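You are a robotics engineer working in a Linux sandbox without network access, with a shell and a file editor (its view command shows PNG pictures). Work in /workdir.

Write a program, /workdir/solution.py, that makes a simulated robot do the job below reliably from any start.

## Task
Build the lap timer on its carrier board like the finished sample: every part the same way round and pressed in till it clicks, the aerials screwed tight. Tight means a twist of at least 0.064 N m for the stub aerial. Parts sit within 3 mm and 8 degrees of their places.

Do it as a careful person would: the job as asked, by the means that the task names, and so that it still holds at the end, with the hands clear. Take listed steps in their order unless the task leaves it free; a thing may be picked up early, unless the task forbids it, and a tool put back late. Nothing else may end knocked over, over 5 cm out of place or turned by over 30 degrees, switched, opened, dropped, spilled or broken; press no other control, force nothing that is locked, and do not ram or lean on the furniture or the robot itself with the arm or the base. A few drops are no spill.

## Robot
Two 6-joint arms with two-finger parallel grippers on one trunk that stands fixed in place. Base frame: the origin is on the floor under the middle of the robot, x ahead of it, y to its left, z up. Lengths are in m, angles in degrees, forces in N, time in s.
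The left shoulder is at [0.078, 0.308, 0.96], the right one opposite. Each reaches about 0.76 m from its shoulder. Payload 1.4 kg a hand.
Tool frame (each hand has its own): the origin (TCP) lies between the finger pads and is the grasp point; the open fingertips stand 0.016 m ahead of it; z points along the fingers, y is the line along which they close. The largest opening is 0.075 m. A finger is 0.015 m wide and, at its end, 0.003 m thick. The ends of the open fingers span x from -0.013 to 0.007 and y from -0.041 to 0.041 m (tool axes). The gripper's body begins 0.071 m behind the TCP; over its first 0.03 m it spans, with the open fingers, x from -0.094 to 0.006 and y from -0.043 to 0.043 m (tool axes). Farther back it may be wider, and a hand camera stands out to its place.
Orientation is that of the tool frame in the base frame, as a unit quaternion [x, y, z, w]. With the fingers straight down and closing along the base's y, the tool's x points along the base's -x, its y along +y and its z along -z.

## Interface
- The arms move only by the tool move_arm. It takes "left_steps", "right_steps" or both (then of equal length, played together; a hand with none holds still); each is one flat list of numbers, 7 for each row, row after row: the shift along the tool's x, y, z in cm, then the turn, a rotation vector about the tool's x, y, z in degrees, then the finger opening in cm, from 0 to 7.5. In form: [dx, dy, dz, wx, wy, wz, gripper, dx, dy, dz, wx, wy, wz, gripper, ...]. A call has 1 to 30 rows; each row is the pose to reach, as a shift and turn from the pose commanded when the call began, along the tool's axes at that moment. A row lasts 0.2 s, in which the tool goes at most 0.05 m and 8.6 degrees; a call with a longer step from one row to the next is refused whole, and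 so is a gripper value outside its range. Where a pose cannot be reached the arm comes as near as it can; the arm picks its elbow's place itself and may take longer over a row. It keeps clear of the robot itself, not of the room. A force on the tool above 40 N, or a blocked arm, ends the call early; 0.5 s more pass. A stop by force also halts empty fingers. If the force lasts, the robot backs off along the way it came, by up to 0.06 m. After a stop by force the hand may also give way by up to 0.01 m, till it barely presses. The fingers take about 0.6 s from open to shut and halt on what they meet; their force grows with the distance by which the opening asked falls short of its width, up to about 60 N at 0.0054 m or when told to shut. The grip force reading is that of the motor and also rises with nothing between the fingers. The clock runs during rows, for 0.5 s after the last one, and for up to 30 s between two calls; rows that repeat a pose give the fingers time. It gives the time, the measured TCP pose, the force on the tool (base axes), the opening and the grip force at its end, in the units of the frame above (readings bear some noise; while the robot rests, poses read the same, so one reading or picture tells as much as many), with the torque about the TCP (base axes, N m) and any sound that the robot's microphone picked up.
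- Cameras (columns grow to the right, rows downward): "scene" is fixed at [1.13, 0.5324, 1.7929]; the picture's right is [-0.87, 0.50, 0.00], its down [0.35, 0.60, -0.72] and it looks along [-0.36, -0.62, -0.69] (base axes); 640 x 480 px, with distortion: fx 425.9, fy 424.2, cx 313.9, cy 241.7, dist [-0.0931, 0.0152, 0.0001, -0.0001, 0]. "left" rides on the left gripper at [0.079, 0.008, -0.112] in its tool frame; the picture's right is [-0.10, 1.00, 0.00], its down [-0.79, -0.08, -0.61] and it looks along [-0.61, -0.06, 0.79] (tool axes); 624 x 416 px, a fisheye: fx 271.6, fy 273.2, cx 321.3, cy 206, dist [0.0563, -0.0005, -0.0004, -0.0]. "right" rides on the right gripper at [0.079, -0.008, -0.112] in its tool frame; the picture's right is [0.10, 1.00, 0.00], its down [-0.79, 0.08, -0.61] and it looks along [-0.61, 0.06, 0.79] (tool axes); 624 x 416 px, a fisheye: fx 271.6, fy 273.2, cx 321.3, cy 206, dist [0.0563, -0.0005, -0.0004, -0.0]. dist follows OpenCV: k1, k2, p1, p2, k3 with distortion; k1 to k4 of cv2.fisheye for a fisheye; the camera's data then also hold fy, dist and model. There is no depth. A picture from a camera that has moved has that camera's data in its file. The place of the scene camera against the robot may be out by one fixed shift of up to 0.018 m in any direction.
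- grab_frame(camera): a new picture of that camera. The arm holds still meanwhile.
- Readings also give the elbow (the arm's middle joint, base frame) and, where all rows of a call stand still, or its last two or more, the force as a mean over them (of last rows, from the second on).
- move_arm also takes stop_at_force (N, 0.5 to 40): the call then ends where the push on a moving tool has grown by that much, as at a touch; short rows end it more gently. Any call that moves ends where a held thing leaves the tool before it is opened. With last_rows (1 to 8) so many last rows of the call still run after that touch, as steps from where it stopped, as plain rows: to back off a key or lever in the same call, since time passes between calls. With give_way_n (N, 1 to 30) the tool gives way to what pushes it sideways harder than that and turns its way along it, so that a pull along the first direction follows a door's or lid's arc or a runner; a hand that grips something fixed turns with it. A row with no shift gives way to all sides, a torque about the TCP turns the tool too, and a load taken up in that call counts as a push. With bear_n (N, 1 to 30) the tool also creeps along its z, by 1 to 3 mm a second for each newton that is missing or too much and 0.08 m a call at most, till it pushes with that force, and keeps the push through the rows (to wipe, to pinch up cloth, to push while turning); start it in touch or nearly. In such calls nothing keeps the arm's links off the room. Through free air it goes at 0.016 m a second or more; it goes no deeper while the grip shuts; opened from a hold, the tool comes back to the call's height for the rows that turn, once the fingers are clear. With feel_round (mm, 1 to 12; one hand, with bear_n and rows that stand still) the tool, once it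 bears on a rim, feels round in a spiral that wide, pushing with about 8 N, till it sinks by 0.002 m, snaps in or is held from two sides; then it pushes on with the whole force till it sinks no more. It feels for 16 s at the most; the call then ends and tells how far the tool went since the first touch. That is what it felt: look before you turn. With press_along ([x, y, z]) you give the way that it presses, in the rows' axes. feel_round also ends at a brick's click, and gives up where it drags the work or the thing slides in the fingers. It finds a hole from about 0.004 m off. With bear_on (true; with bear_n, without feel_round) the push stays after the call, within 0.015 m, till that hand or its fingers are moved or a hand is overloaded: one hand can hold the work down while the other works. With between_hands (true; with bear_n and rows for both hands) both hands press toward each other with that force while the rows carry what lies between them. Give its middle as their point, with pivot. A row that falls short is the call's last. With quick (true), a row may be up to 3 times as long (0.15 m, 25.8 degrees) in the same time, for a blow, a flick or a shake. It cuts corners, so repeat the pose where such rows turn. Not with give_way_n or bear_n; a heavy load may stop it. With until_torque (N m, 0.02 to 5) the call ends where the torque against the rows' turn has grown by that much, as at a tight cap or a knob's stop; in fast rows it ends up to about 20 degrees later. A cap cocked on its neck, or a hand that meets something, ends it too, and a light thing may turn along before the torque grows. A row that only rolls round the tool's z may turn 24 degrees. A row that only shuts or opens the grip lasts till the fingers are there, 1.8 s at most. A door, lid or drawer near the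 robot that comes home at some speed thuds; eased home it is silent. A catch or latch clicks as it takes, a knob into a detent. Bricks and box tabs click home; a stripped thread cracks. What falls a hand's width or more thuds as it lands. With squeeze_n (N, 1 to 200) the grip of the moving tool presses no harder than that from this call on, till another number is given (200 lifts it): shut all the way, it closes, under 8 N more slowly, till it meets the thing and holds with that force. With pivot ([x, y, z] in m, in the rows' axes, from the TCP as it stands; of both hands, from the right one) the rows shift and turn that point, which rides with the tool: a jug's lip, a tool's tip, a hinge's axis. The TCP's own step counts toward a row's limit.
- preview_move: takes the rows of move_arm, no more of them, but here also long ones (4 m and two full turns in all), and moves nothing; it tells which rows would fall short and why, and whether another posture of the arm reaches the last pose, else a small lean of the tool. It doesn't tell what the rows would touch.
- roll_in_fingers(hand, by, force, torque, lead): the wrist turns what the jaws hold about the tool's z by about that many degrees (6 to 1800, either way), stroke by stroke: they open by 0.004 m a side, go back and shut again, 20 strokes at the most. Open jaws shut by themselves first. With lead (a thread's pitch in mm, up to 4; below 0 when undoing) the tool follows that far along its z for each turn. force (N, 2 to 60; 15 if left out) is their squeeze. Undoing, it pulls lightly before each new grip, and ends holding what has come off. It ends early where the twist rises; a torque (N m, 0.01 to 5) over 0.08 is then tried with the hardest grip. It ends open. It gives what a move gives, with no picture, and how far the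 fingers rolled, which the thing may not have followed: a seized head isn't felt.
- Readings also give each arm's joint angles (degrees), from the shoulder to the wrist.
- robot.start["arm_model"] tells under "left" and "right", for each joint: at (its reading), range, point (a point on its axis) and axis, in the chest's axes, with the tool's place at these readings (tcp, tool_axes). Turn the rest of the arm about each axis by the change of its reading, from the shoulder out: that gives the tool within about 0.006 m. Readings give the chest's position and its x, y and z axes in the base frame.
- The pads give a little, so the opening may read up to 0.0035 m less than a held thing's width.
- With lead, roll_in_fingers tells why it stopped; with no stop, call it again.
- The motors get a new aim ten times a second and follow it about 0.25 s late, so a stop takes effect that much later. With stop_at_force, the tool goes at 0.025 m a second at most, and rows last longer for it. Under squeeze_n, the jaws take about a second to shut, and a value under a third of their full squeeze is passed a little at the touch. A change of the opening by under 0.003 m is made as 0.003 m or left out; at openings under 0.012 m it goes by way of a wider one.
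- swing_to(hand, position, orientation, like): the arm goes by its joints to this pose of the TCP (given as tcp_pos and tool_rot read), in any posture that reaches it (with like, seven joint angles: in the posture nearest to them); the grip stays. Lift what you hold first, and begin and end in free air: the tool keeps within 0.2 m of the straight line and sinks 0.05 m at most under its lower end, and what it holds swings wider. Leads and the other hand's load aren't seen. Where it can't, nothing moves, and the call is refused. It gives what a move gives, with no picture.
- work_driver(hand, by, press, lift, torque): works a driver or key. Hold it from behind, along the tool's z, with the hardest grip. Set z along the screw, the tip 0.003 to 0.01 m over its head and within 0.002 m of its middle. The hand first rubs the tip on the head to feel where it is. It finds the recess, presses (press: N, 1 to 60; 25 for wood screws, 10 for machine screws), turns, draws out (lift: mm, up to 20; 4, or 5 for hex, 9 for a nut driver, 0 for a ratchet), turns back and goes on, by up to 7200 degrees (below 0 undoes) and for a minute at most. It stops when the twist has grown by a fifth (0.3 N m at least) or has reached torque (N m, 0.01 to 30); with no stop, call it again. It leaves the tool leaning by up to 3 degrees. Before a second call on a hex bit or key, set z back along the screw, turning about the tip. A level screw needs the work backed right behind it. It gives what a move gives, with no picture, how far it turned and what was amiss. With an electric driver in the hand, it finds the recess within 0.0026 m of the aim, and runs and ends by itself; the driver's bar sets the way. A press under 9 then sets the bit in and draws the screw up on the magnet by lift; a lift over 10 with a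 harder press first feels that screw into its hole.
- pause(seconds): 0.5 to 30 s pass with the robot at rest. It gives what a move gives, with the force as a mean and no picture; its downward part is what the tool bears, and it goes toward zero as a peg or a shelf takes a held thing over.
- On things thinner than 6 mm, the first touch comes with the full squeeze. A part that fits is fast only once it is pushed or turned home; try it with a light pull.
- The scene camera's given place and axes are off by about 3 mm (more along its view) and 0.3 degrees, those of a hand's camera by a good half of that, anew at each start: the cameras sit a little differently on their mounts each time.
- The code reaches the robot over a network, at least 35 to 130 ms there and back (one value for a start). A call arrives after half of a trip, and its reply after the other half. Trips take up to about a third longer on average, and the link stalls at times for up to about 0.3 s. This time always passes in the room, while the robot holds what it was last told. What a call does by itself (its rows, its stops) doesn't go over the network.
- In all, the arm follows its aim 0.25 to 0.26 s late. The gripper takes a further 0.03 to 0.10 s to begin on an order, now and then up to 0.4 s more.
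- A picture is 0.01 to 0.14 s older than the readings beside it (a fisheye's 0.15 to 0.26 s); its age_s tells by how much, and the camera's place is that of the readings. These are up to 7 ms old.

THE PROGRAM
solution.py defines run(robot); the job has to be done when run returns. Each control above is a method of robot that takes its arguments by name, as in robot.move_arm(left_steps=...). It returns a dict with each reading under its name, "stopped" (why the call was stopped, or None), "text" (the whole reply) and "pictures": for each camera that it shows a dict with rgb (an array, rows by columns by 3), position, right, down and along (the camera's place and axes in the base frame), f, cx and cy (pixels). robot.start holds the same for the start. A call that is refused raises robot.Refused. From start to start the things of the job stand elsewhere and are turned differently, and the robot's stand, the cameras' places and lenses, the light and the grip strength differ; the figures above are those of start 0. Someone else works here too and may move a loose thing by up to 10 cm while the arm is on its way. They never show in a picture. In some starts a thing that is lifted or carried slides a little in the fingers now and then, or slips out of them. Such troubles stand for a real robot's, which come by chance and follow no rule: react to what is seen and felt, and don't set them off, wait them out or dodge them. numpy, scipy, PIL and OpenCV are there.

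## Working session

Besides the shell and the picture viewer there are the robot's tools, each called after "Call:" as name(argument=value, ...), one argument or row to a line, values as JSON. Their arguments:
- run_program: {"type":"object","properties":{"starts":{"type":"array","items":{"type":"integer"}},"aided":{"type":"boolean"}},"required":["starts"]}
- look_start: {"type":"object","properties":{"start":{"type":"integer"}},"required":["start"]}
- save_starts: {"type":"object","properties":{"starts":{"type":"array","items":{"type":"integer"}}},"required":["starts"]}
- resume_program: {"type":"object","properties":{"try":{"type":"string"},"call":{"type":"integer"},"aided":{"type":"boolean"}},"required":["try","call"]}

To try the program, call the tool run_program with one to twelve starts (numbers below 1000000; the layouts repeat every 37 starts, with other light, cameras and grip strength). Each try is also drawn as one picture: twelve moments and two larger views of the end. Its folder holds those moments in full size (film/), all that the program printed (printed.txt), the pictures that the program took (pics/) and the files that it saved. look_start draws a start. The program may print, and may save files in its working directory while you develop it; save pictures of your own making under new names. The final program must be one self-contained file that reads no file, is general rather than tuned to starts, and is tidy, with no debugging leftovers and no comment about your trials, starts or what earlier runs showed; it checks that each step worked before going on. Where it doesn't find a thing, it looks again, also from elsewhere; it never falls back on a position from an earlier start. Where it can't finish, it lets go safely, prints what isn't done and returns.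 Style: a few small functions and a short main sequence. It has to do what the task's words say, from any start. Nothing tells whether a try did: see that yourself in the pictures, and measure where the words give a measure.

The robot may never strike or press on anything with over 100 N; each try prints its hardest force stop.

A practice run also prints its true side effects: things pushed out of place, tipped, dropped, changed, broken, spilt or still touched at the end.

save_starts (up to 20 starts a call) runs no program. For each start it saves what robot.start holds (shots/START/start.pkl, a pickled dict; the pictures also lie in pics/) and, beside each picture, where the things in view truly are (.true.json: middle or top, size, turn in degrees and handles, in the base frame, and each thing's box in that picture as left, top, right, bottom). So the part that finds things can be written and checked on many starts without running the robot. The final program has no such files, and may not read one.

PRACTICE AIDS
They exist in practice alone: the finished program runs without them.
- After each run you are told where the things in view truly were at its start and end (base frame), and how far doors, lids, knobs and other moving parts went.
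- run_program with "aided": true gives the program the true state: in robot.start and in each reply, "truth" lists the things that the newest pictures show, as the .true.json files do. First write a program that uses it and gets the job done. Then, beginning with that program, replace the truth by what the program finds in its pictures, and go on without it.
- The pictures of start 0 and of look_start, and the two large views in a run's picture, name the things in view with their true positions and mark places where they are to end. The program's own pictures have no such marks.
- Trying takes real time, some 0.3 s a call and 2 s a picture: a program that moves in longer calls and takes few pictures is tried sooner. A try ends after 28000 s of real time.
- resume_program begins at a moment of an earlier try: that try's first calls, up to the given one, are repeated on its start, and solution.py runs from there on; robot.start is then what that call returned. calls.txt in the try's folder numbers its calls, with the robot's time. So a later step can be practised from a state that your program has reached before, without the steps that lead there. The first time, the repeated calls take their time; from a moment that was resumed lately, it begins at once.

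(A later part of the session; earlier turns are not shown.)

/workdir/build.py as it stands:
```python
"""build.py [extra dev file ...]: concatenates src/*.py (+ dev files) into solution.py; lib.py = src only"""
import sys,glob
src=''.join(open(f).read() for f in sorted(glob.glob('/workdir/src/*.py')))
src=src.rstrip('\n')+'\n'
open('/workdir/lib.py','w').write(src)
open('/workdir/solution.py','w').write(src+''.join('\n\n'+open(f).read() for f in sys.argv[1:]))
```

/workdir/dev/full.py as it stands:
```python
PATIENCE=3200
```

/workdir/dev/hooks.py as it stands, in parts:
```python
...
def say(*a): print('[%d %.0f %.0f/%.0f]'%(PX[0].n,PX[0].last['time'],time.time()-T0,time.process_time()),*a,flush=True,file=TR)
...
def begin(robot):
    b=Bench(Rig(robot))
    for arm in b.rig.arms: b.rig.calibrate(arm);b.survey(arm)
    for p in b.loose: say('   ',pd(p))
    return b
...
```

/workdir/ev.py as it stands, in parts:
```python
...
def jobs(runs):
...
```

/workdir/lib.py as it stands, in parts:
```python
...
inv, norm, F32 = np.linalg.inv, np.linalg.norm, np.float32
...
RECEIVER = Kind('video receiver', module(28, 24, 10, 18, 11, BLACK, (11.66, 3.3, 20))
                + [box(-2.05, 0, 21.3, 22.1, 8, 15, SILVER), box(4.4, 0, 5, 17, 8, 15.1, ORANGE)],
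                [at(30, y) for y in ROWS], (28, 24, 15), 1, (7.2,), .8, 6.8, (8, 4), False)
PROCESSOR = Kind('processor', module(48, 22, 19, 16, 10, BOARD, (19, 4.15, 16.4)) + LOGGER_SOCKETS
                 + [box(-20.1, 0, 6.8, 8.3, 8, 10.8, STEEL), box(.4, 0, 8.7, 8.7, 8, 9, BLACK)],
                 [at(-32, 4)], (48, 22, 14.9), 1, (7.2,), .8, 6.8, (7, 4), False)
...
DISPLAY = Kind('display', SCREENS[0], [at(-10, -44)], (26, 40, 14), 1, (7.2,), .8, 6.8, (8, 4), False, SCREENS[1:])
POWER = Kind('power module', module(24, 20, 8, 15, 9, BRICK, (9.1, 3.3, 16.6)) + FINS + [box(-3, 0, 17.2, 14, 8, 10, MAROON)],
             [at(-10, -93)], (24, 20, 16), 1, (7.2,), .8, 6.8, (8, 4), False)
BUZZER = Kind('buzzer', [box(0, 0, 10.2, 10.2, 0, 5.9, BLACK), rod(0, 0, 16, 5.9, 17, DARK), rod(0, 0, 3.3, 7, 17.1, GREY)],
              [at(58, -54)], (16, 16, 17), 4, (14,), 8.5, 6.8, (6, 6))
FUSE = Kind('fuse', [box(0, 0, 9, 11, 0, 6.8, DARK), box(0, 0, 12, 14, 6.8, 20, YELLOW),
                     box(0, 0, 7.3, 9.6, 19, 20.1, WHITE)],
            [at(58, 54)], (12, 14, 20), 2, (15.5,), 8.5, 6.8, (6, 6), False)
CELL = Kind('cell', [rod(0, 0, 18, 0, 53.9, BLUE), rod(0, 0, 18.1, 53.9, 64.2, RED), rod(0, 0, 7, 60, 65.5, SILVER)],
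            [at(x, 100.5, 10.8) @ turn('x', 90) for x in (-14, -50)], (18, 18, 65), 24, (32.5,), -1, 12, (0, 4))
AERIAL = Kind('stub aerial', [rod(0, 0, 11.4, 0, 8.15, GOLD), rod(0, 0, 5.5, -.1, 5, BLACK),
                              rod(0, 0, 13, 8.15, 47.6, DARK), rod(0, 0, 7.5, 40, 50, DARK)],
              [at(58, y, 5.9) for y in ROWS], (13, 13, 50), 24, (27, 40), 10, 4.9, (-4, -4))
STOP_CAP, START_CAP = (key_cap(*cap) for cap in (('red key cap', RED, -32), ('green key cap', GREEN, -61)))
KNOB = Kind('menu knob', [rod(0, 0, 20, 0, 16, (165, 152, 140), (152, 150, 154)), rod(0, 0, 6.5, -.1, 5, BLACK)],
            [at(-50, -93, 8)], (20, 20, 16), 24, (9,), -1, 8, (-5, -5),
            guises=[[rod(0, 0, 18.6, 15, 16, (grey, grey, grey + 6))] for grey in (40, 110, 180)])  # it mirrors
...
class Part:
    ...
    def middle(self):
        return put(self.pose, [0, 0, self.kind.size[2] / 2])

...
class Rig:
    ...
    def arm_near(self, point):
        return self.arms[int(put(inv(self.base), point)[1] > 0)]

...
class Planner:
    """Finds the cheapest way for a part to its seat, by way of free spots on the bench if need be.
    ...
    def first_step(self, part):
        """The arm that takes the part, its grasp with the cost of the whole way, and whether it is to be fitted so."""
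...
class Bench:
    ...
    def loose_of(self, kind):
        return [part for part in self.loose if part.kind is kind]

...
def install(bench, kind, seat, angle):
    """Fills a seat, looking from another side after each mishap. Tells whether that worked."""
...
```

```bash
cd /workdir; cat dev/short.py; cat y5.py; cat src/f_plan.py; cat fake.py | head -80
```

```text
PATIENCE=2400
from dl import *
import time,re
def hd(h): return 'p%.0f y%.0f l%.0f'%(np.degrees(np.arcsin(-h[2,0])),np.degrees(np.arctan2(-h[0,1],h[1,1])),np.degrees(np.arcsin(h[2,1])))
for st,n,kind,P in ((723,608,AERIAL,(103,168)),(723,619,AERIAL,(113,172)),(719,45,FUSE,(-2,-194)),(719,1218,CELL,(71,142)),(737,773,AERIAL,(64,211)),(737,797,AERIAL,(86,215)),(718,1180,PROCESSOR,(30,-164)),(715,1367,STOP_CAP,(73,163)),(728,1379,CELL,(-7,195))):
    d=load(34,st);i=next(i for i,v in enumerate(d['views']) if v['n']>n);b=bench_of(d,i);b.rig=rig_of(d);b.update()
    p=min(b.loose_of(kind),key=lambda p:norm(p.middle[:2]-P));t=time.process_time();pl=Planner(b,kind,b.carrier@kind.seats[-1],[p]);a,g,f=pl.first_step(p);t1=time.process_time()
    w,on=pl.best_way(p);t2=time.process_time();a,r=pl.best_drag(p,w);h=p.pose@r.pose
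    print(st,kind.name,p.middle,'cost %.0f'%g.cost,'way',w,'onward %.0f'%on,a.name,hd(h),'tip',put(h,[0,0,16])-p.middle,'c %.0f'%r.cost,'slack %.0f'%a.slack(h),'cpu %.1f %.1f'%(t1-t,t2-t1))
# ---------------------------------------------------------------- planning how to take and put a part

PLAY = 9       # how much wider than a part the jaws open
REGRASP = 7    # the cost of setting a part down and taking it anew
BLOCKED = 30   # the cost of having to clear another part away
AWKWARD = 30   # the cost of dragging a part to a better place first
RUN_IN = 6     # how far behind a part the fingertips start to drag it


@dataclass
class Grasp:
    """The hand's pose in a part's frame, the part's width between the jaws and what speaks against it; or arrays."""
    pose: np.ndarray
    width: np.ndarray
    cost: np.ndarray


@cache
def grasps(kind):
    ways = []
    for depth, cost in ((1.2, 12), (2.5, 2), (4, 1.25), (6.5, .8)):
        pads = at(z=depth - FINGER[0, 0])
        for spin in range(0, 360 // kind.symmetry, 15 if kind.round else 90):
            ways += [(turn('z', spin) @ pointing((0, 0, hold), 0, angle) @ pads, kind.size[1 - spin // 90 % 2], cost)
                     for hold in kind.holds for angle in range(-180, 180, 5)]
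        for spin in range(0, 360 // kind.symmetry, 15) if kind.symmetry > 1 else ():  # by its ends, where it lies flat
            ways += [(at(z=kind.size[2] / 2) @ turn('z', spin) @ turn('x', way) @ pads, kind.size[2], cost + 3)
                     for way in (90, -90)]
    poses, widths, costs = map(np.array, zip(*ways))
    if kind is BUZZER:  # its square plug shows only from the side
        costs = costs + 8 * (poses[:, 2, 0] + .3).clip(0)
    return Grasp(poses, widths, costs)


def fingertips(hands):
    """Poses of the shut hand in these attitudes that put its lowest edge at the origin."""
    return hands @ at(np.clip(40 * hands[..., 2, 0], -5, 6), 0, -FINGER[0, 0])


def hand_points(hands, width):
    """Points on hands that open and shut round this width, lowered by a margin that grows toward the wrist."""
    shut = hull_points(max(width, 0))
    points = np.r_[hull_points(width + PLAY), shut[shut[:, 2] > 0]].astype(F32)
    placed = points @ np.swapaxes(hands[:, :3, :3], 1, 2).astype(F32) + origin(hands)[:, None].astype(F32)
    placed[..., 2] -= np.interp(-points[:, 2], [-13, 40, 95], [.3, 2, 5])
    return placed


class Terrain:
    """What is in a hand's way: fixed things forbid a pose, loose ones and a narrow miss make it dearer."""

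    def __init__(self, fixed, loose):
        self.heights = height_map([solid for part in loose for solid in part.solids], fixed)
        self.layers = np.dstack([grow(fixed, 2)] + [grow(self.heights, margin) for margin in (2, 4, 7, 11)])

    def cost(self, hands, width):
        points = hand_points(hands, width)
        depths = (height_at(self.layers, points) - points[..., 2:]).max(1)
        return np.where(depths[:, 0] > 3, np.inf, (depths / 1.5).clip(0, [2, 1, 1, 1, 1]) @ [10, BLOCKED, 4, 1.5, .5])

    def free_spots(self, radius, reserved):
        """The roomiest level spot near the front in each stretch of the bench."""
        heights = self.heights
        uneven = (grow(heights, 1) + grow(-heights, 1) > .5) | (heights < BENCH - 1) | (heights > 3) | reserved
        room = cv2.distanceTransform(np.uint8(~uneven), cv2.DIST_L2, 5) - radius
        x, y = np.indices(MAP_SIZE) + MAP_START[:, None, None]
        merit = np.where((room > 4) & (x < 30) & ((x < -75) | (abs(y) > 115)), room.clip(0, 22) - x / 8, -np.inf)
        spots = []
        for middle in range(-420, 300, 85):
            stretch = np.s_[:, middle - 35 - MAP_START[1]:middle + 35 - MAP_START[1]]
            best = np.unravel_index(merit[stretch].argmax(), merit[stretch].shape)
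            if merit[stretch][best] > -np.inf:
                spots.append([array[stretch][best] for array in (x, y, heights)])
        return spots


class Planner:
    """Finds the cheapest way for a part to its seat, by way of free spots on the bench if need be.

    Without a seat the way ends on any free spot.
    """

    def __init__(self, bench, kind, seat, without, reserved=False):
        self.bench, self.kind, self.seat, self.reserved = bench, kind, seat, reserved
        self.arms, self.grasps = bench.rig.arms, grasps(kind)
        self.twins = turn('z', np.arange(kind.symmetry) * 360 / kind.symmetry)
        fixed, loose = bench.ground, [part for part in bench.loose if part not in without]
        self.terrain = Terrain(fixed, loose)
        self.direct = np.full((len(self.arms), len(self.grasps.cost)), np.inf)
        if seat is not None:
            seated = moved(seat, kind.solids)
            own_bay = grow(height_map(seated), 6) > -100
            self.at_seat = Terrain(np.where(own_bay, F32(corners(seated)[:, 2].min() + kind.floor), fixed), loose)
            self.direct = np.array([self.fitting(arm, self.grasps).min(0) for arm in self.arms])

    def costs(self, arm, poses, grasp, terrain, lean=.65):
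        """What holding the part costs, by its pose, by its turns that look alike and by the grasp."""
        twins = poses[:, None] @ self.twins
        upward = np.einsum('pti,gij->jptg', twins[..., 2, :3].astype(F32), grasp.pose[:, :3, :3].astype(F32))
        place = np.array(np.nonzero((abs(upward[1]) < lean) & (upward[2] < -.1) & (upward[0] < .7)))
        hands = twins[place[0], place[1]] @ grasp.pose[place[2]]
        slack = arm.slack(hands)
        place, hands, slack = place[:, slack > 1], hands[slack > 1], slack[slack > 1]
        pitched, leant = hands[:, 2, 0] ** 2, hands[:, 2, 1] ** 2
        cost = 3 * pitched + 20 * (pitched - .6).clip(0) + 12 * leant + 4 * (1 - slack / 14).clip(0) ** 2
        cost += 8 * (1 - slack / 6).clip(0) ** 2
        cost += (-arm.side * hands[:, 1, 3] - 130).clip(0) / 15  # far across the body an arm's errors are little known
        for width in np.unique(grasp.width):
            these = np.flatnonzero(grasp.width[place[2]] == width)
            for chunk in np.array_split(these, len(these) // 3000 + 1):
                cost[chunk] += terrain.cost(hands[chunk], width)
        for failed in self.bench.failures:
            cost += 5 * np.exp(-(((hands - failed)[:, :3] / [.6, .6, .6, 25]) ** 2).sum((1, 2)))
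        table = np.full(upward.shape[1:], np.inf, F32)
        table[tuple(place)] = cost
        return table

    def seating(self, arm, grasp):
        """What each grasp costs at the seat. Jaws round a module's ends would land on its sockets."""
        by_the_ends = abs(grasp.pose[:, :3, 1]) @ [self.kind.symmetry == 1, 0, 1] > .5
        return self.costs(arm, self.seat[None], grasp, self.at_seat)[0] + np.where(by_the_ends, np.inf, 0)

    def swings(self, arm, grasp):
        """The same for a hand that turns the part clockwise on its seat by 0, 15, 30 ... degrees."""
        costs = self.seating(arm, grasp)
        return np.maximum.accumulate([np.roll(costs, turns, 0) for turns in range(10 if self.kind is AERIAL else 1)])

    def fitting(self, arm, grasp):
        """What fitting costs, by the part's turn and the grasp. An aerial's thread must be started at once."""
        return self.swings(arm, grasp)[2 * (self.kind is AERIAL)]

    @cached_property
    def stages(self):
        """The poses in which the part may be set down, what the way on from each costs, and that for each grasp."""
        kind, poses, risks = self.kind, [], []
        for spot in self.terrain.free_spots(max(kind.size) / 2 + 4, self.reserved):
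            for rest in rests(kind):
                if not (kind is CELL and rest[2, 2] > .5):
                    yaws = range(0, 360 // (kind.symmetry if abs(rest[2, 2]) > .5 else 1), 30)
                    poses += [at(*spot) @ turn('z', yaw) @ rest for yaw in yaws]
                    risks += [0 if np.allclose(rest, rests(kind)[0]) or kind is FUSE else 5] * len(yaws)
        poses = np.array(poses).reshape(-1, 4, 4)
        holding = np.array([self.costs(arm, poses, self.grasps, self.terrain, .1).min(1) for arm in self.arms])
        onward, by_grasp = np.add(risks, REGRASP), self.direct
        for _ in range(3):
            if self.seat is not None:
                best = np.minimum(self.direct, by_grasp) + self.grasps.cost
                onward = np.add(risks, REGRASP) + (holding + best[:, None]).min((0, 2))
            by_grasp = (holding + onward[:, None]).min(1, initial=np.inf)
        return poses, onward, by_grasp

    def first_step(self, part):
        """The arm that takes the part, its grasp with the cost of the whole way, and whether it is to be fitted so."""
        in_its_bay = self.seat is not None and norm((origin(part.pose) - origin(self.seat))[:2]) < 8
        terrain = self.at_seat if in_its_bay else self.terrain
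        taking = np.array([self.costs(arm, part.pose[None], self.grasps, terrain, .52)[0] for arm in self.arms])
        sure_of_tilt = self.kind.round or self.bench.lies_level(part)
        totals, fits = taking + self.grasps.cost + np.where(sure_of_tilt, self.direct[:, None], np.inf), True
        if totals.min() >= self.direct.min() + REGRASP + 4:
            staged = taking + self.grasps.cost + self.stages[2][:, None]
            totals, fits = (staged, False) if staged.min() < totals.min() else (totals, True)
        arm, twin, index = np.unravel_index(totals.argmin(), totals.shape)
        return self.arms[arm], Grasp(self.twins[twin] @ self.grasps.pose[index], self.grasps.width[index], totals.min()), fits

    def best_seat(self, arm, pose, width):
        """The turn on its seat that suits a part in this grasp best, or None if the grasp is of no use there."""
        costs = self.fitting(arm, Grasp(pose[None], np.array([width]), 0))[:, 0]
        return self.twins[costs.argmin()] if costs.min() < self.direct.min() + 25 else None

    def best_swing(self):
        """The arm and the grasp with which a part on its seat is best worked at, and the turn of a stroke."""
        costs = np.stack([self.swings(arm, self.grasps) for arm in self.arms], -1).T + self.grasps.cost[:, None, None]
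        costs = costs + 40 / (np.arange(costs.shape[-1]) + .01)
        if costs.min() == np.inf:
            raise Trouble('the %s cannot be reached on its seat' % self.kind.name)
        arm, index, twin, steps = np.unravel_index(costs.argmin(), costs.shape)
        return self.arms[arm], Grasp(self.twins[twin] @ self.grasps.pose[index], self.grasps.width[index], 0), 15 * steps

    def best_way(self, part):
        """The open way along which a part is best dragged, and what it costs to go on from its end."""
        heights, rise = self.terrain.heights, self.terrain.heights - F32(corners(part.solids)[:, 2].min())
        rough = blur(np.where(heights < BENCH - 1, F32(30), np.maximum(rise - 1, -rise / 8).clip(0, 8)), min(part.kind.size) / 3)
        ways = np.concatenate([turn('z', np.arange(0, 360, 10))[:, :3, 0] * length for length in (20, 40, 65, 90)])
        bumps = height_at(rough, part.middle + np.linspace(ways / 4, ways, 8))
        costs = 20 * (bumps.max(0) + bumps[-1]) + norm(ways, axis=1) / 8
        likely = [i for i in np.argsort(costs)[:30] if costs[i] < costs.min() + 50]
        poses = at(*ways[likely].T) @ part.pose
        taking = np.array([self.costs(arm, poses, self.grasps, self.terrain, .52).min(1) for arm in self.arms])
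        onward = (taking + self.grasps.cost + np.minimum(self.direct, self.stages[2])[:, None]).min((0, 2)).clip(0, 100)
        off_middle = abs(origin(inv(self.bench.rig.base) @ poses)[:, 0] - 450)
        totals = costs[likely] + onward + off_middle / 8
        best = min(totals.argsort()[:8], key=lambda i: totals[i] + self.best_drag(part, ways[likely[i]])[1].cost / 3)
        return ways[likely[best]], onward[best]

    def best_drag(self, part, way):
        """The arm and the shut hand's place for dragging a part along a way: behind it or, failing that, on its top."""
        ahead, points = way / norm(way), corners(part.solids)
        top, depths = np.r_[part.middle[:2], points[:, 2].max()], np.ptp(points[:, 2]) * np.array([.7, .4])
        hands = fingertips(pointing((0, 0, 0), *(a.ravel() for a in np.mgrid[0:360:20, 0:60:8])))
        rear, overhang = ((top - points) @ ahead).max() + RUN_IN, (hands[:, :3, 2] @ ahead / hands[:, 2, 2]).clip(0)
        rakes = [at(*np.outer(-ahead, rear + .7 * depth * overhang)) @ at(z=-depth) @ hands for depth in depths]
        tips = Grasp(np.concatenate([*rakes, hands]), np.full(3 * len(hands), -PLAY), np.repeat([0, 20, 150], len(hands)))
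        places = at(*np.linspace(top, top + way, 5).T)
        costs = np.array([self.costs(arm, places, tips, self.terrain)[:, 0].sum(0) + tips.cost for arm in self.arms])
        arm, index = np.unravel_index(costs.argmin(), costs.shape)
        return self.arms[arm], Grasp(inv(part.pose) @ at(*top) @ tips.pose[index], -PLAY, costs.min())

    def best_stage(self, arm, pose, width):
        """Where a part is best set down from a grasp, or None."""
        poses, onward, _ = self.stages
        costs = self.costs(arm, poses, Grasp(pose[None], np.array([width]), 0), self.terrain, .25)[..., 0]
        costs = costs + np.minimum(onward, 200)[:, None]
        if costs.min(initial=np.inf) < np.inf:
            stage, twin = np.unravel_index(costs.argmin(), costs.shape)
            return poses[stage] @ self.twins[twin]
"""fake.py START [slip] : runs solution.py on a crude kinematic stand-in, to catch logic errors"""
import sys,os,importlib.util,time
import pl
from dl import *
class Fake:
    class Refused(Exception): pass
    def __init__(s,st,trouble=0):
        s.start=common_dev.start(st);c=-origin(locate_carrier(s.start['pictures']['scene']))[:2];c=np.round(c/50)*50
        s.base=at(*-c,-CARRIER_HEIGHT);s.parts=pl.parts(st,c);s.rng=np.random.default_rng(st);s.t=0;s.trouble=trouble;s.A={};s.seated=set()
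        for n,side in(('left',1),('right',-1)):
            p=frame(Rotation.from_quat(s.start[n+'_tool_rot']).as_matrix(),np.multiply(s.start[n+'_tcp_pos'],1e3))
            s.A[n]=dict(side=side,cmd=p,pose=p,w=75,held=None,lens=Lens(s.start['pictures'][n]))
        s.G=height_map([TABLE,*MAT,TRAY[0]]);s.H=height_map(CARRIER,s.G)
    def true(s,a,pose=None):
        q=inverse(a['side'],a['pose'] if pose is None else pose)[0];return s.base@forward(a['side'],q+misreading(q,np.zeros(17)))
    def reply(s,**k):
        r=dict(time=s.t,stopped=None,text='');r.update(k)
        for n,a in s.A.items():
            r.update({n+'_tcp_pos':(origin(a['pose'])/1e3).round(4).tolist(),n+'_tool_rot':Rotation.from_matrix(a['pose'][:3,:3]).as_quat().round(3).tolist(),n+'_grip_width':a['w']/1e3,n+'_contact_force':[0,0,0],n+'_ft_torque':[0,0,0]})
        return r
    def drop(s,p):
        m=p.middle+np.r_[s.rng.normal(0,6,2),0];R=rests(p.kind);R=R[0] if s.rng.random()<.6 else R[s.rng.integers(len(R))]
        p.pose=at(m[0],m[1],max(BENCH,height_at(s.H,m)))@turn('z',s.rng.uniform(0,360))@R;print('FAKE dropped',p.kind.name,p.middle)
    def move_arm(s,**k):
        n='left' if 'left_steps' in k else 'right';a=s.A[n];rows=np.reshape(k[n+'_steps'],(-1,7));c0=a['cmd'];heard=''
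        assert len(rows)<=30
        for r in rows:
            c=c0@step(np.r_[r[:3]*10,r[3:6]]);g=gap(a['cmd'],c)
            if norm(g[:3])>50 or norm(g[3:])>8.6: raise s.Refused('step %s'%g)
            a['cmd']=c;p=a['held'];s.t+=.2
            if p is None: a['pose']=c;continue
            new=s.true(a,c)@a['rel'];seat=min(p.kind.seats,key=lambda t:norm(origin(t)-origin(p.pose)));near=norm((origin(seat)-origin(p.pose))[:2])<8
            if p in s.seated:
                if p.kind is AERIAL and norm(origin(new)-origin(seat))<5: a['pose']=c;p.pose=new
                continue
            depth=origin(seat)[2]+p.kind.rim-origin(new)[2] if near else height_at(s.G,p.middle)-put(new,corners(p.kind.solids))[:,2].min()
            if depth<=0: a['pose']=c;p.pose=new;a['touch']=False
            elif not a.get('touch'): a['pose']=at(z=depth)@c if depth<8 else a['pose'];p.pose=s.true(a)@a['rel'];a['touch']=True
            if near and depth>(10 if p.kind is AERIAL else 40) and norm((origin(seat)-origin(p.pose))[:2])<8 and s.rng.random()<.12:
                tw=min((seat@turn('z',i*360/p.kind.symmetry) for i in range(p.kind.symmetry)),key=lambda t:norm(gap(t,p.pose)[3:]))
                if norm(gap(tw,p.pose)[3:])<16: a['pose']=inv(s.base)@tw@inv(p.pose)@s.base@a['pose'];p.pose=tw;a['rel']=inv(s.true(a))@tw;s.seated.add(p);heard='snap'
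            if s.trouble and depth<-15 and s.rng.random()<s.trouble: s.drop(p);a['held']=None;a['w']=0;return s.reply(stopped='the thing left the hand')
        o=rows[-1,6]*10;s.t+=.5
        if 'until_torque' in k: return s.reply(stopped='torque')
        if o>0:
            a['w']=o
            if a['held'] and a['held'] not in s.seated:
                p=a['held'];h=corners(p.solids)[:,2].min()-height_at(s.G,p.middle)
                if h>3: s.drop(p)
            a['held']=None
        elif a['w']>0 and a['held'] is None:
            T=s.true(a);a['w']=0
            for p in s.parts:
                line=put(T,[(x,y,z) for y in np.arange(-38,38,.25) for x,z in((0,14),(0,8),(-4,14),(4,14))]);inside=np.any([(line@x.normals.T<=x.offsets).all(1) for x in p.solids],0)
                if inside.any():
                    ys=np.repeat(np.arange(-38,38,.25),4)[inside]
                    if abs(ys.mean())<9:
                        if p not in s.seated: p.pose=T@at(y=-(ys.max()+ys.min())/2)@inv(T)@p.pose
                        a.update(w=np.ptp(ys)-1.2,held=p,rel=inv(T)@p.pose,touch=True);break
        if s.trouble and s.rng.random()<s.trouble and len(rows)>8:
            P=[p for p in s.parts if p not in s.seated and all(x['held'] is not p for x in s.A.values())]
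            if P:
                p=P[s.rng.integers(len(P))];m=p.middle+np.r_[s.rng.uniform(-70,70,2),0]
                if abs(height_at(grow(s.H,25),m)-height_at(s.G,p.middle))<.1 and m[0]>-165 and m[0]<0 and min(norm(q.middle-m) for q in s.parts)>40: p.pose=at(*m-p.middle)@p.pose;print('FAKE moved',p.kind.name)
        return s.reply(heard=heard)
    def swing_to(s,hand,position,orientation,like):
        a=s.A[hand];a['cmd']=a['pose']=frame(Rotation.from_quat(orientation).as_matrix(),np.multiply(position,1e3));return s.reply()
    def grab_frame(s,camera):
        a=s.A[camera];m=at(78.9,7.7*a['side'],-112.3)@turn('z',90+5.6*a['side'])@turn('x',-37.75);T=s.true(a);eye=inv(T@m)
        D=Drawing(a['lens'],[([TABLE,*MAT,*TRAY,*CARRIER,*FIXTURES],eye),(hand_solids(a['w']+1.2*(a['held'] is not None)),inv(m))]+[(p.solids,eye) for p in s.parts],np.s_[0:416,0:624])
        up=D.normals[:,2:].clip(0,1);C=D.colours*(SIDE_LIGHT+up*np.subtract(1,SIDE_LIGHT));C[0]=90
        rgb=(blur(mean4(C.astype(F32)[D.face]),.7)+s.rng.normal(0,2,(416,624,3))).clip(0,255).astype(np.uint8);c=a['pose']@m
        return s.reply(pictures={camera:dict(s.start['pictures'][camera],rgb=rgb,position=origin(c)/1e3,right=c[:3,0],down=c[:3,1],along=c[:3,2])})
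if __name__=='__main__':
    st=int(sys.argv[1]);f=Fake(st,float(sys.argv[2]) if len(sys.argv)>2 else 0);d=f'/workdir/runs/fake{st}';os.makedirs(d,exist_ok=True);os.system(f'cp /workdir/solution.py {d}/');os.chdir(d);sys.path.insert(0,d)
    import solution;solution.run(f);print('FAKE',st,'seated',len(f.seated),'sim time',round(f.t),'cpu',round(time.process_time()),[p.kind.name for p in f.parts if p not in f.seated][:6])
```

```bash
cd /workdir; cat src/g_bench.py; export OMP_NUM_THREADS=1 OPENBLAS_NUM_THREADS=1; python build.py dev/hooks.py dev/full.py; (timeout 400 python -u fake.py 16 > f1.out 2>&1 &) ; sleep 1
```

```text
# ---------------------------------------------------------------- keeping track of the bench

RIGHT_STATIONS = ((-10, -170), (-90, -90), (-90, -230), (-90, -370), (-70, -510))
LEFT_STATIONS = ((-110, 30), (-90, 160), (-80, 280), (10, 230))
ALL_STATIONS = [(x, y) for x in (-110, 10) for y in range(-545, 380, 115)]
ANGLES = (((0, 20, -20), -10), ((40, 25), 10), ((-40, -25), 10), ((0, 20, -20), 30))  # yaws and least pitch of a look


class Bench:
    """What the robot knows of the loose parts, the fitted ones and all that stands about."""

    def __init__(self, rig):
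        self.rig, self.loose, self.fitted = rig, [], []
        self.mat, self.tray, self.carrier = MAT, TRAY, np.eye(4)  # fitted parts' poses are given on the carrier
        self.failures = []  # hand poses with which a step went wrong
        self.drags = []  # the kinds of part that have been dragged
        self.missed = []  # parts that were not where they seemed to be
        self.furniture = self.ground = height_map([TABLE, LEDGE, *FIXTURES])

    def board(self):
        return CARRIER + [solid for part in self.fitted for solid in part.solids]

    def update(self):
        """Renews the heights of what is fixed and of the room that a travelling hand must keep."""
        self.ground = height_map(self.mat + self.tray + moved(self.carrier, self.board()), self.furniture)
        heights = height_map([solid for part in self.loose for solid in part.solids], self.ground)
        self.rig.skyline = cv2.dilate(heights.clip(22), np.ones((51, 51))) + 20

    def seats_left(self, kind):
        return len(kind.seats) - sum(part.kind is kind for part in self.fitted)

    def loose_of(self, kind):
        return [part for part in self.loose if part.kind is kind]

    def on_carrier(self, part):
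        return (abs(put(inv(self.carrier), part.middle))[:2] < [73, 113]).all()

    def failures_at(self, part):
        return sum(norm(origin(hand) - part.middle) < 35 for hand in self.failures)

    def lies_level(self, part):
        return support(self.ground, part)[1] < .5 and (part.kind.symmetry > 1 or part.pose[2, 2] > .5)

    def look(self, arm, held=()):
        """A picture, placed by the carrier where that is near. Follows the carrier if it has slid."""
        view = arm.look()
        read, others = view.camera, [(part.kind.solids, inv(self.carrier) @ part.pose) for part in held]
        distance = norm((origin(view.tool) - origin(self.carrier))[:2] / [1.3, 1])
        for reaches in ((16,), (45, 12))[:int(distance < 180) + int(distance < 110)]:
            view.camera = inv(self.carrier) @ read
            view.information = register(view, self.board(), others, reaches)
            if view.information is not None:
                x, y, _, _, _, yaw = gap(np.eye(4), read @ inv(view.camera))
                slid = gap(self.carrier, at(x, y) @ turn('z', yaw))
                trust = 1 if norm(slid * [1, 1, 0, 0, 0, 2]) > 8 else .25 * bool(self.fitted)
                self.carrier = self.carrier @ step(slid * trust * (distance < 110))
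                view.camera = self.carrier @ view.camera
                return view
        view.camera = read
        return view

    def look_at(self, arm, point, distance, angle=0):
        self.rig.use(arm)
        arm.opening = 75
        arm.travel(arm.viewpoint(point, distance, *ANGLES[angle % len(ANGLES)]))
        return self.look(arm)

    def scan(self, view, centre, radius, sought=None):
        """Renews the loose parts round a point from a picture. Gives those that it shows."""
        self.update()
        found = Scan(self, view).parts([kind for kind in KINDS if self.seats_left(kind)], centre, radius, sought)
        least = (0, .5, .7) if radius > 60 else (0, 0, 0)  # a wide look's quality, by how often it has misled here
        found = [new for new in found if view.shows(new.solids) and not new.count_in(self.fitted)
                 and new.quality > least[min(new.count_in(self.missed), 2)]]
        self.loose = found + [old for old in self.loose if all(norm(old.middle - new.middle) > 13 for new in found)
                              and not (norm((old.middle - centre)[:2]) < radius - 12 and view.shows(old.solids))]
        self.update()
        return found

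    def survey(self, arm):
        """Looks over the arm's half of the bench."""
        points = [np.array([x, y, 0.]) for x, y in (LEFT_STATIONS if arm.side > 0 else RIGHT_STATIONS)]
        views = [self.look_at(arm, point, 250) for point in points]
        for view in views:
            if view.information is None:
                view.information = register(view, SAMPLE, doubt=10)
            if view.information is not None:
                self.rig.learn(arm, view, view.information)
        if arm.side > 0:
            self.tray = placed_as_seen(views[1:], TRAY)
        else:
            self.mat = placed_as_seen(views[1:], MAT)
        for view, point in zip(views, points):
            self.scan(view, point, 125)

    def search(self, kind, angle):
        """Looks all over the bench till a part of this kind turns up; first where one is likeliest."""
        lost = [part.middle[:2] for part in self.missed if part.kind is kind] or [np.array([-100, 250])]
        surplus = [part for part in self.loose if len(self.loose_of(part.kind)) > self.seats_left(part.kind)]
        looks = [(*part.middle[:2], 170, 60) for part in sorted(surplus, key=lambda part: part.quality)]
        looks += [(*point, 240, 125) for point in sorted(ALL_STATIONS, key=lambda point: norm(point - lost[-1]))]
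        for x, y, distance, radius in looks:
            point = np.array([x, y, 0.])
            self.scan(self.look_at(self.rig.arm_near(point), point, distance, angle), point, radius, kind)
            if self.loose_of(kind):
                return
        raise Missing('no loose %s was found' % kind.name)

    def spot(self, part, arm, angle):
        """The part as a close look shows it now. If it has gone, a wider look follows."""
        centre, angle = part.middle, 3 - angle if part.kind is BUZZER else angle
        sought = part.kind if part.count_in(self.missed) and len(self.loose_of(part.kind)) == 1 else None
        found = [new for new in self.scan(self.look_at(arm, centre, 170, angle), centre, 60, sought) if new.kind is part.kind]
        if found:
            return min(found, key=lambda new: norm(new.middle - centre))
        self.loose = [other for other in self.loose if other is not part]
        self.scan(self.look_at(arm, centre, 250, angle + 1), centre, 125)
        self.missed.append(part)
        raise Trouble('the %s is not where it was' % part.kind.name)

    def locate(self, view, part, guess, prior, reach):
        """Fits a part to a picture near its last pose. Gives how well it matches, and the pose."""
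        near = [(other.kind.solids, other.pose) for other in self.loose
                if other is not part and 13 < norm(other.middle - part.middle) < 70]
        things = [(self.board(), self.carrier), *near]
        scenery = things + [([TABLE, LEDGE, BIN, SCALE, *SAMPLE[:2], *self.mat, *self.tray], np.eye(4))]
        fits = [(*likeness(view, solids, part.pose, scenery, reach), solids) for solids in (part.kind.solids, *part.kind.guises)]
        _, pose, solids = max(fits, key=lambda fit: fit[0])
        pose, spin = align(view, solids, pose, guess, prior, things)[0], np.eye(4)
        if part.kind is BUZZER:  # only its small plug shows its turn
            spin = max(turn('z', np.arange(-45, 45, 5)), key=lambda spin: likeness(view, solids, pose @ spin, scenery)[0])
            solids, prior = moved(spin, solids), inv(inv(prior) + np.diag([0, 0, 0, 0, 0, 100]))
            pose = align(view, solids, pose, guess, prior, things, (1.3, .9, .9, .9))[0]
        return likeness(view, solids, pose, scenery)[0], pose @ spin

    def refine(self, view, part, reach):
        """Fits a loose part to a picture, as far as the ground leaves it free. Gives how well it matches."""
        height = .7 + support(self.ground, part)[1] * .4
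        tilt, axes = .7 if self.lies_level(part) else 5, inv(part.pose) @ at(*part.middle)
        match, part.pose = self.locate(view, part, part.pose, spread(4, 4, height, tilt, tilt, 10, pose=axes), reach)
        return match
```

```bash
cd /workdir; cat > dev/x7.py <<'EOF'
PATIENCE=330
TARGETS=[(FUSE,(-2,-194),0),(CELL,(71,142),0),(AERIAL,(64,211),1),(STOP_CAP,(73,163),0),(PROCESSOR,(30,-164),0),(AERIAL,(103,168),1),(RECEIVER,(57,-152),1),(DISPLAY,(51,-166),0),(START_CAP,(-4,123),0),(AERIAL,(-20,123),1),(CELL,(-7,195),0)]
_choose=choose
WANT=[None]
def choose(bench,kind,seat):
    if WANT[0] is None or WANT[0][0] is not kind: return _choose(bench,kind,seat)
    part=min(bench.loose_of(kind),key=lambda p:norm(p.middle[:2]-WANT[0][1]));WANT[0]=(kind,part.middle[:2])
    arm,grasp,_=Planner(bench,kind,seat,[part]).first_step(part)
    return part,arm if grasp.cost<np.inf else bench.rig.arm_near(part.middle)
def main(robot):
    b=begin(robot);jobs=[]
    for kind,P,row in TARGETS:
        near=[p for p in b.loose_of(kind) if norm(p.middle[:2]-P)<9]
        if near: jobs.append((kind,row,near[0].middle[:2]))
    say('JOBS',[(k.name,m) for k,r,m in jobs])
    for kind,row,m in jobs:
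        WANT[0]=(kind,m);say('DONE',install(b,kind,kind.seats[row],0))
    WANT[0]=None
    for kind,row in [(STOP_CAP,0),(KNOB,0),(RECEIVER,2),(POWER,0),(FUSE,0),(BUZZER,0)]:
        if not any(kind is j[0] for j in jobs): say('DONE',install(b,kind,kind.seats[row],0))
EOF
export OMP_NUM_THREADS=1 OPENBLAS_NUM_THREADS=1; sleep 45; cat f1.out; tail -5 runs/fake16/trace.txt; grep -n "DRAG\|Error\|Traceback" runs/fake16/trace.txt | head; python build.py dev/hooks.py dev/x7.py; python -c "import solution"
```

```text
[45 58 57/59]    locate v19 m1.00 moved [-0.3  0.7 -0.1 -0.   0.  -0. ] reg None
[45 58 58/60]    locate v19 m1.00 moved [-0.2 -0.3 -0.2 -0.1  0.  -0. ] reg None
[45 58 58/60]    locate v19 m0.99 moved [-0.2  0.9  0.1  0.1  0.2 -0.8] reg None
[45 58 58/60]    locate v19 m0.99 moved [-0.6  0.2  0.1  0.1  0.2  1.4] reg None
[45 58 58/60]  scan v19 [  -2.8 -192.9   -5.6] ['processor [ -59.3 -161.2    1.7] yaw -73 tilt 0 q1.04', 'video receiver [  31.8 -146.3   -4.3] yaw -125 tilt 0 q1.11', 'fuse [  -2.5 -193.4   -5.5] yaw -125 tilt 90 q1.00']
```

```bash
cd /workdir; sleep 30; tail -22 runs/fake16/trace.txt | cut -c1-220
```

```text
[55 75 69/71]    locate v21 m1.00 moved [-0.3  0.5  0.2 -0.1 -0.   2. ] reg None
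[55 75 69/71]    locate v21 m1.00 moved [-0.1  0.1 -0.2 -0.2  0.1 -2. ] reg None
[55 75 70/72]  scan v21 [   7.8 -210.4   -5.4] ['fuse [  -2.6 -193.6   -5.4] yaw -125 tilt 90 q1.04', 'video receiver [  31.7 -146.3   -4.3] yaw -125 tilt 0 q0.99']
[55 75 77/79]   DRAG fuse [  -2.6 -193.6   -5.4] yaw -125 tilt 90 q1.04 right p32 y0 l-0 [ 10.  -17.3   0. ] tip [-3.4 13.2  0.2] cost 9
[57 80 77/79]    lower 12 0 [ 1.7 -1.5  3.7] lag [-2.7 -2.3 -3.7  3.6 -2.7 -2.4]
[58 80 78/80]    locate v22 m0.99 moved [-0.1  0.6  0.2  0.1  0.2  0.8] reg [ 0.3  0.2  0.2 -0.   0.   0. ]
[59 82 78/80]    lower 26 0 [ 0.  -0.1  0. ] lag [-2.8 -2.4 -3.5  3.4 -2.9 -3.3]
[63 91 78/80] TROUBLE the fuse lay badly and was dragged aside 
[65 92 81/83]    locate v23 m0.91 moved [ 0.6 -0.4  0.1  0.   0.3 -4.7] reg None
[65 92 81/84]    locate v23 m0.89 moved [-1.1 -0.   0.1 -0.2 -0.  -1.4] reg None
[65 92 82/84]    locate v23 m1.00 moved [ 0.1 -0.  -0.2  0.  -0.  -0. ] reg None
[65 92 82/84]    locate v23 m1.00 moved [ 0.2 -0.1 -0.2  0.1 -0.   2.9] reg None
[65 92 83/85]  scan v23 [   7.4 -210.4   -5.2] ['fuse [  -2.7 -193.5   -5.5] yaw -125 tilt 90 q0.85', 'processor [ -59.3 -161.3    1.6] yaw -73 tilt 0 q1.16', 'video receiver [  31.6 -146.4   -4.3] yaw -125 tilt 0 q1.14'
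[65 92 88/90]   DRAG fuse [  -2.7 -193.5   -5.5] yaw -125 tilt 90 q0.85 right p32 y0 l0 [ 0. 65.  0.] tip [  4.2 -18.2   0.2] cost 5
[67 95 88/90]    lower 12 0 [ 1.6 -1.6  3.7] lag [-2.5 -2.3 -3.7  3.7 -2.1 -2.5]
[68 95 88/90]    locate v24 m0.99 moved [-0.   0.  -0.   0.   0.2  0.4] reg None
[69 98 88/90]    lower 26 0 [-0.  -0.  -0.1] lag [-2.7 -2.2 -3.9  3.9 -2.5 -2.5]
[73 106 88/90] TROUBLE the fuse lay badly and was dragged aside 
[75 109 91/93]    locate v25 m1.00 moved [ 0.5  0.4 -0.   0.   0.   0. ] reg [0.2 0.1 0.1 0.  0.  0.1]
[75 109 91/93]    locate v25 m1.00 moved [ 0.7  0.6 -0.1  0.1  0.  -2.8] reg [0.2 0.1 0.1 0.  0.  0.1]
[75 109 92/94]    locate v25 m0.99 moved [-0.4 -0.1  0.1  0.1  0.2  1.3] reg [0.2 0.1 0.1 0.  0.  0.1]
[75 109 92/94]  scan v25 [  -2.7 -128.5   -5.5] ['video receiver [  32.1 -146.    -4.2] yaw -125 tilt 0 q1.14', 'fuse [  -2.2 -193.    -5.5] yaw -125 tilt 90 q0.98']
```

```bash
cd /workdir; pkill -f fake.py; mkdir -p old/src_035; cp src/*.py old/src_035/; tail -3 solution.py | cut -c1-150
```

```text
    WANT[0]=None
    for kind,row in [(STOP_CAP,0),(KNOB,0),(RECEIVER,2),(POWER,0),(FUSE,0),(BUZZER,0)]:
        if not any(kind is j[0] for j in jobs): say('DONE',install(b,kind,kind.seats[row],0))
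```

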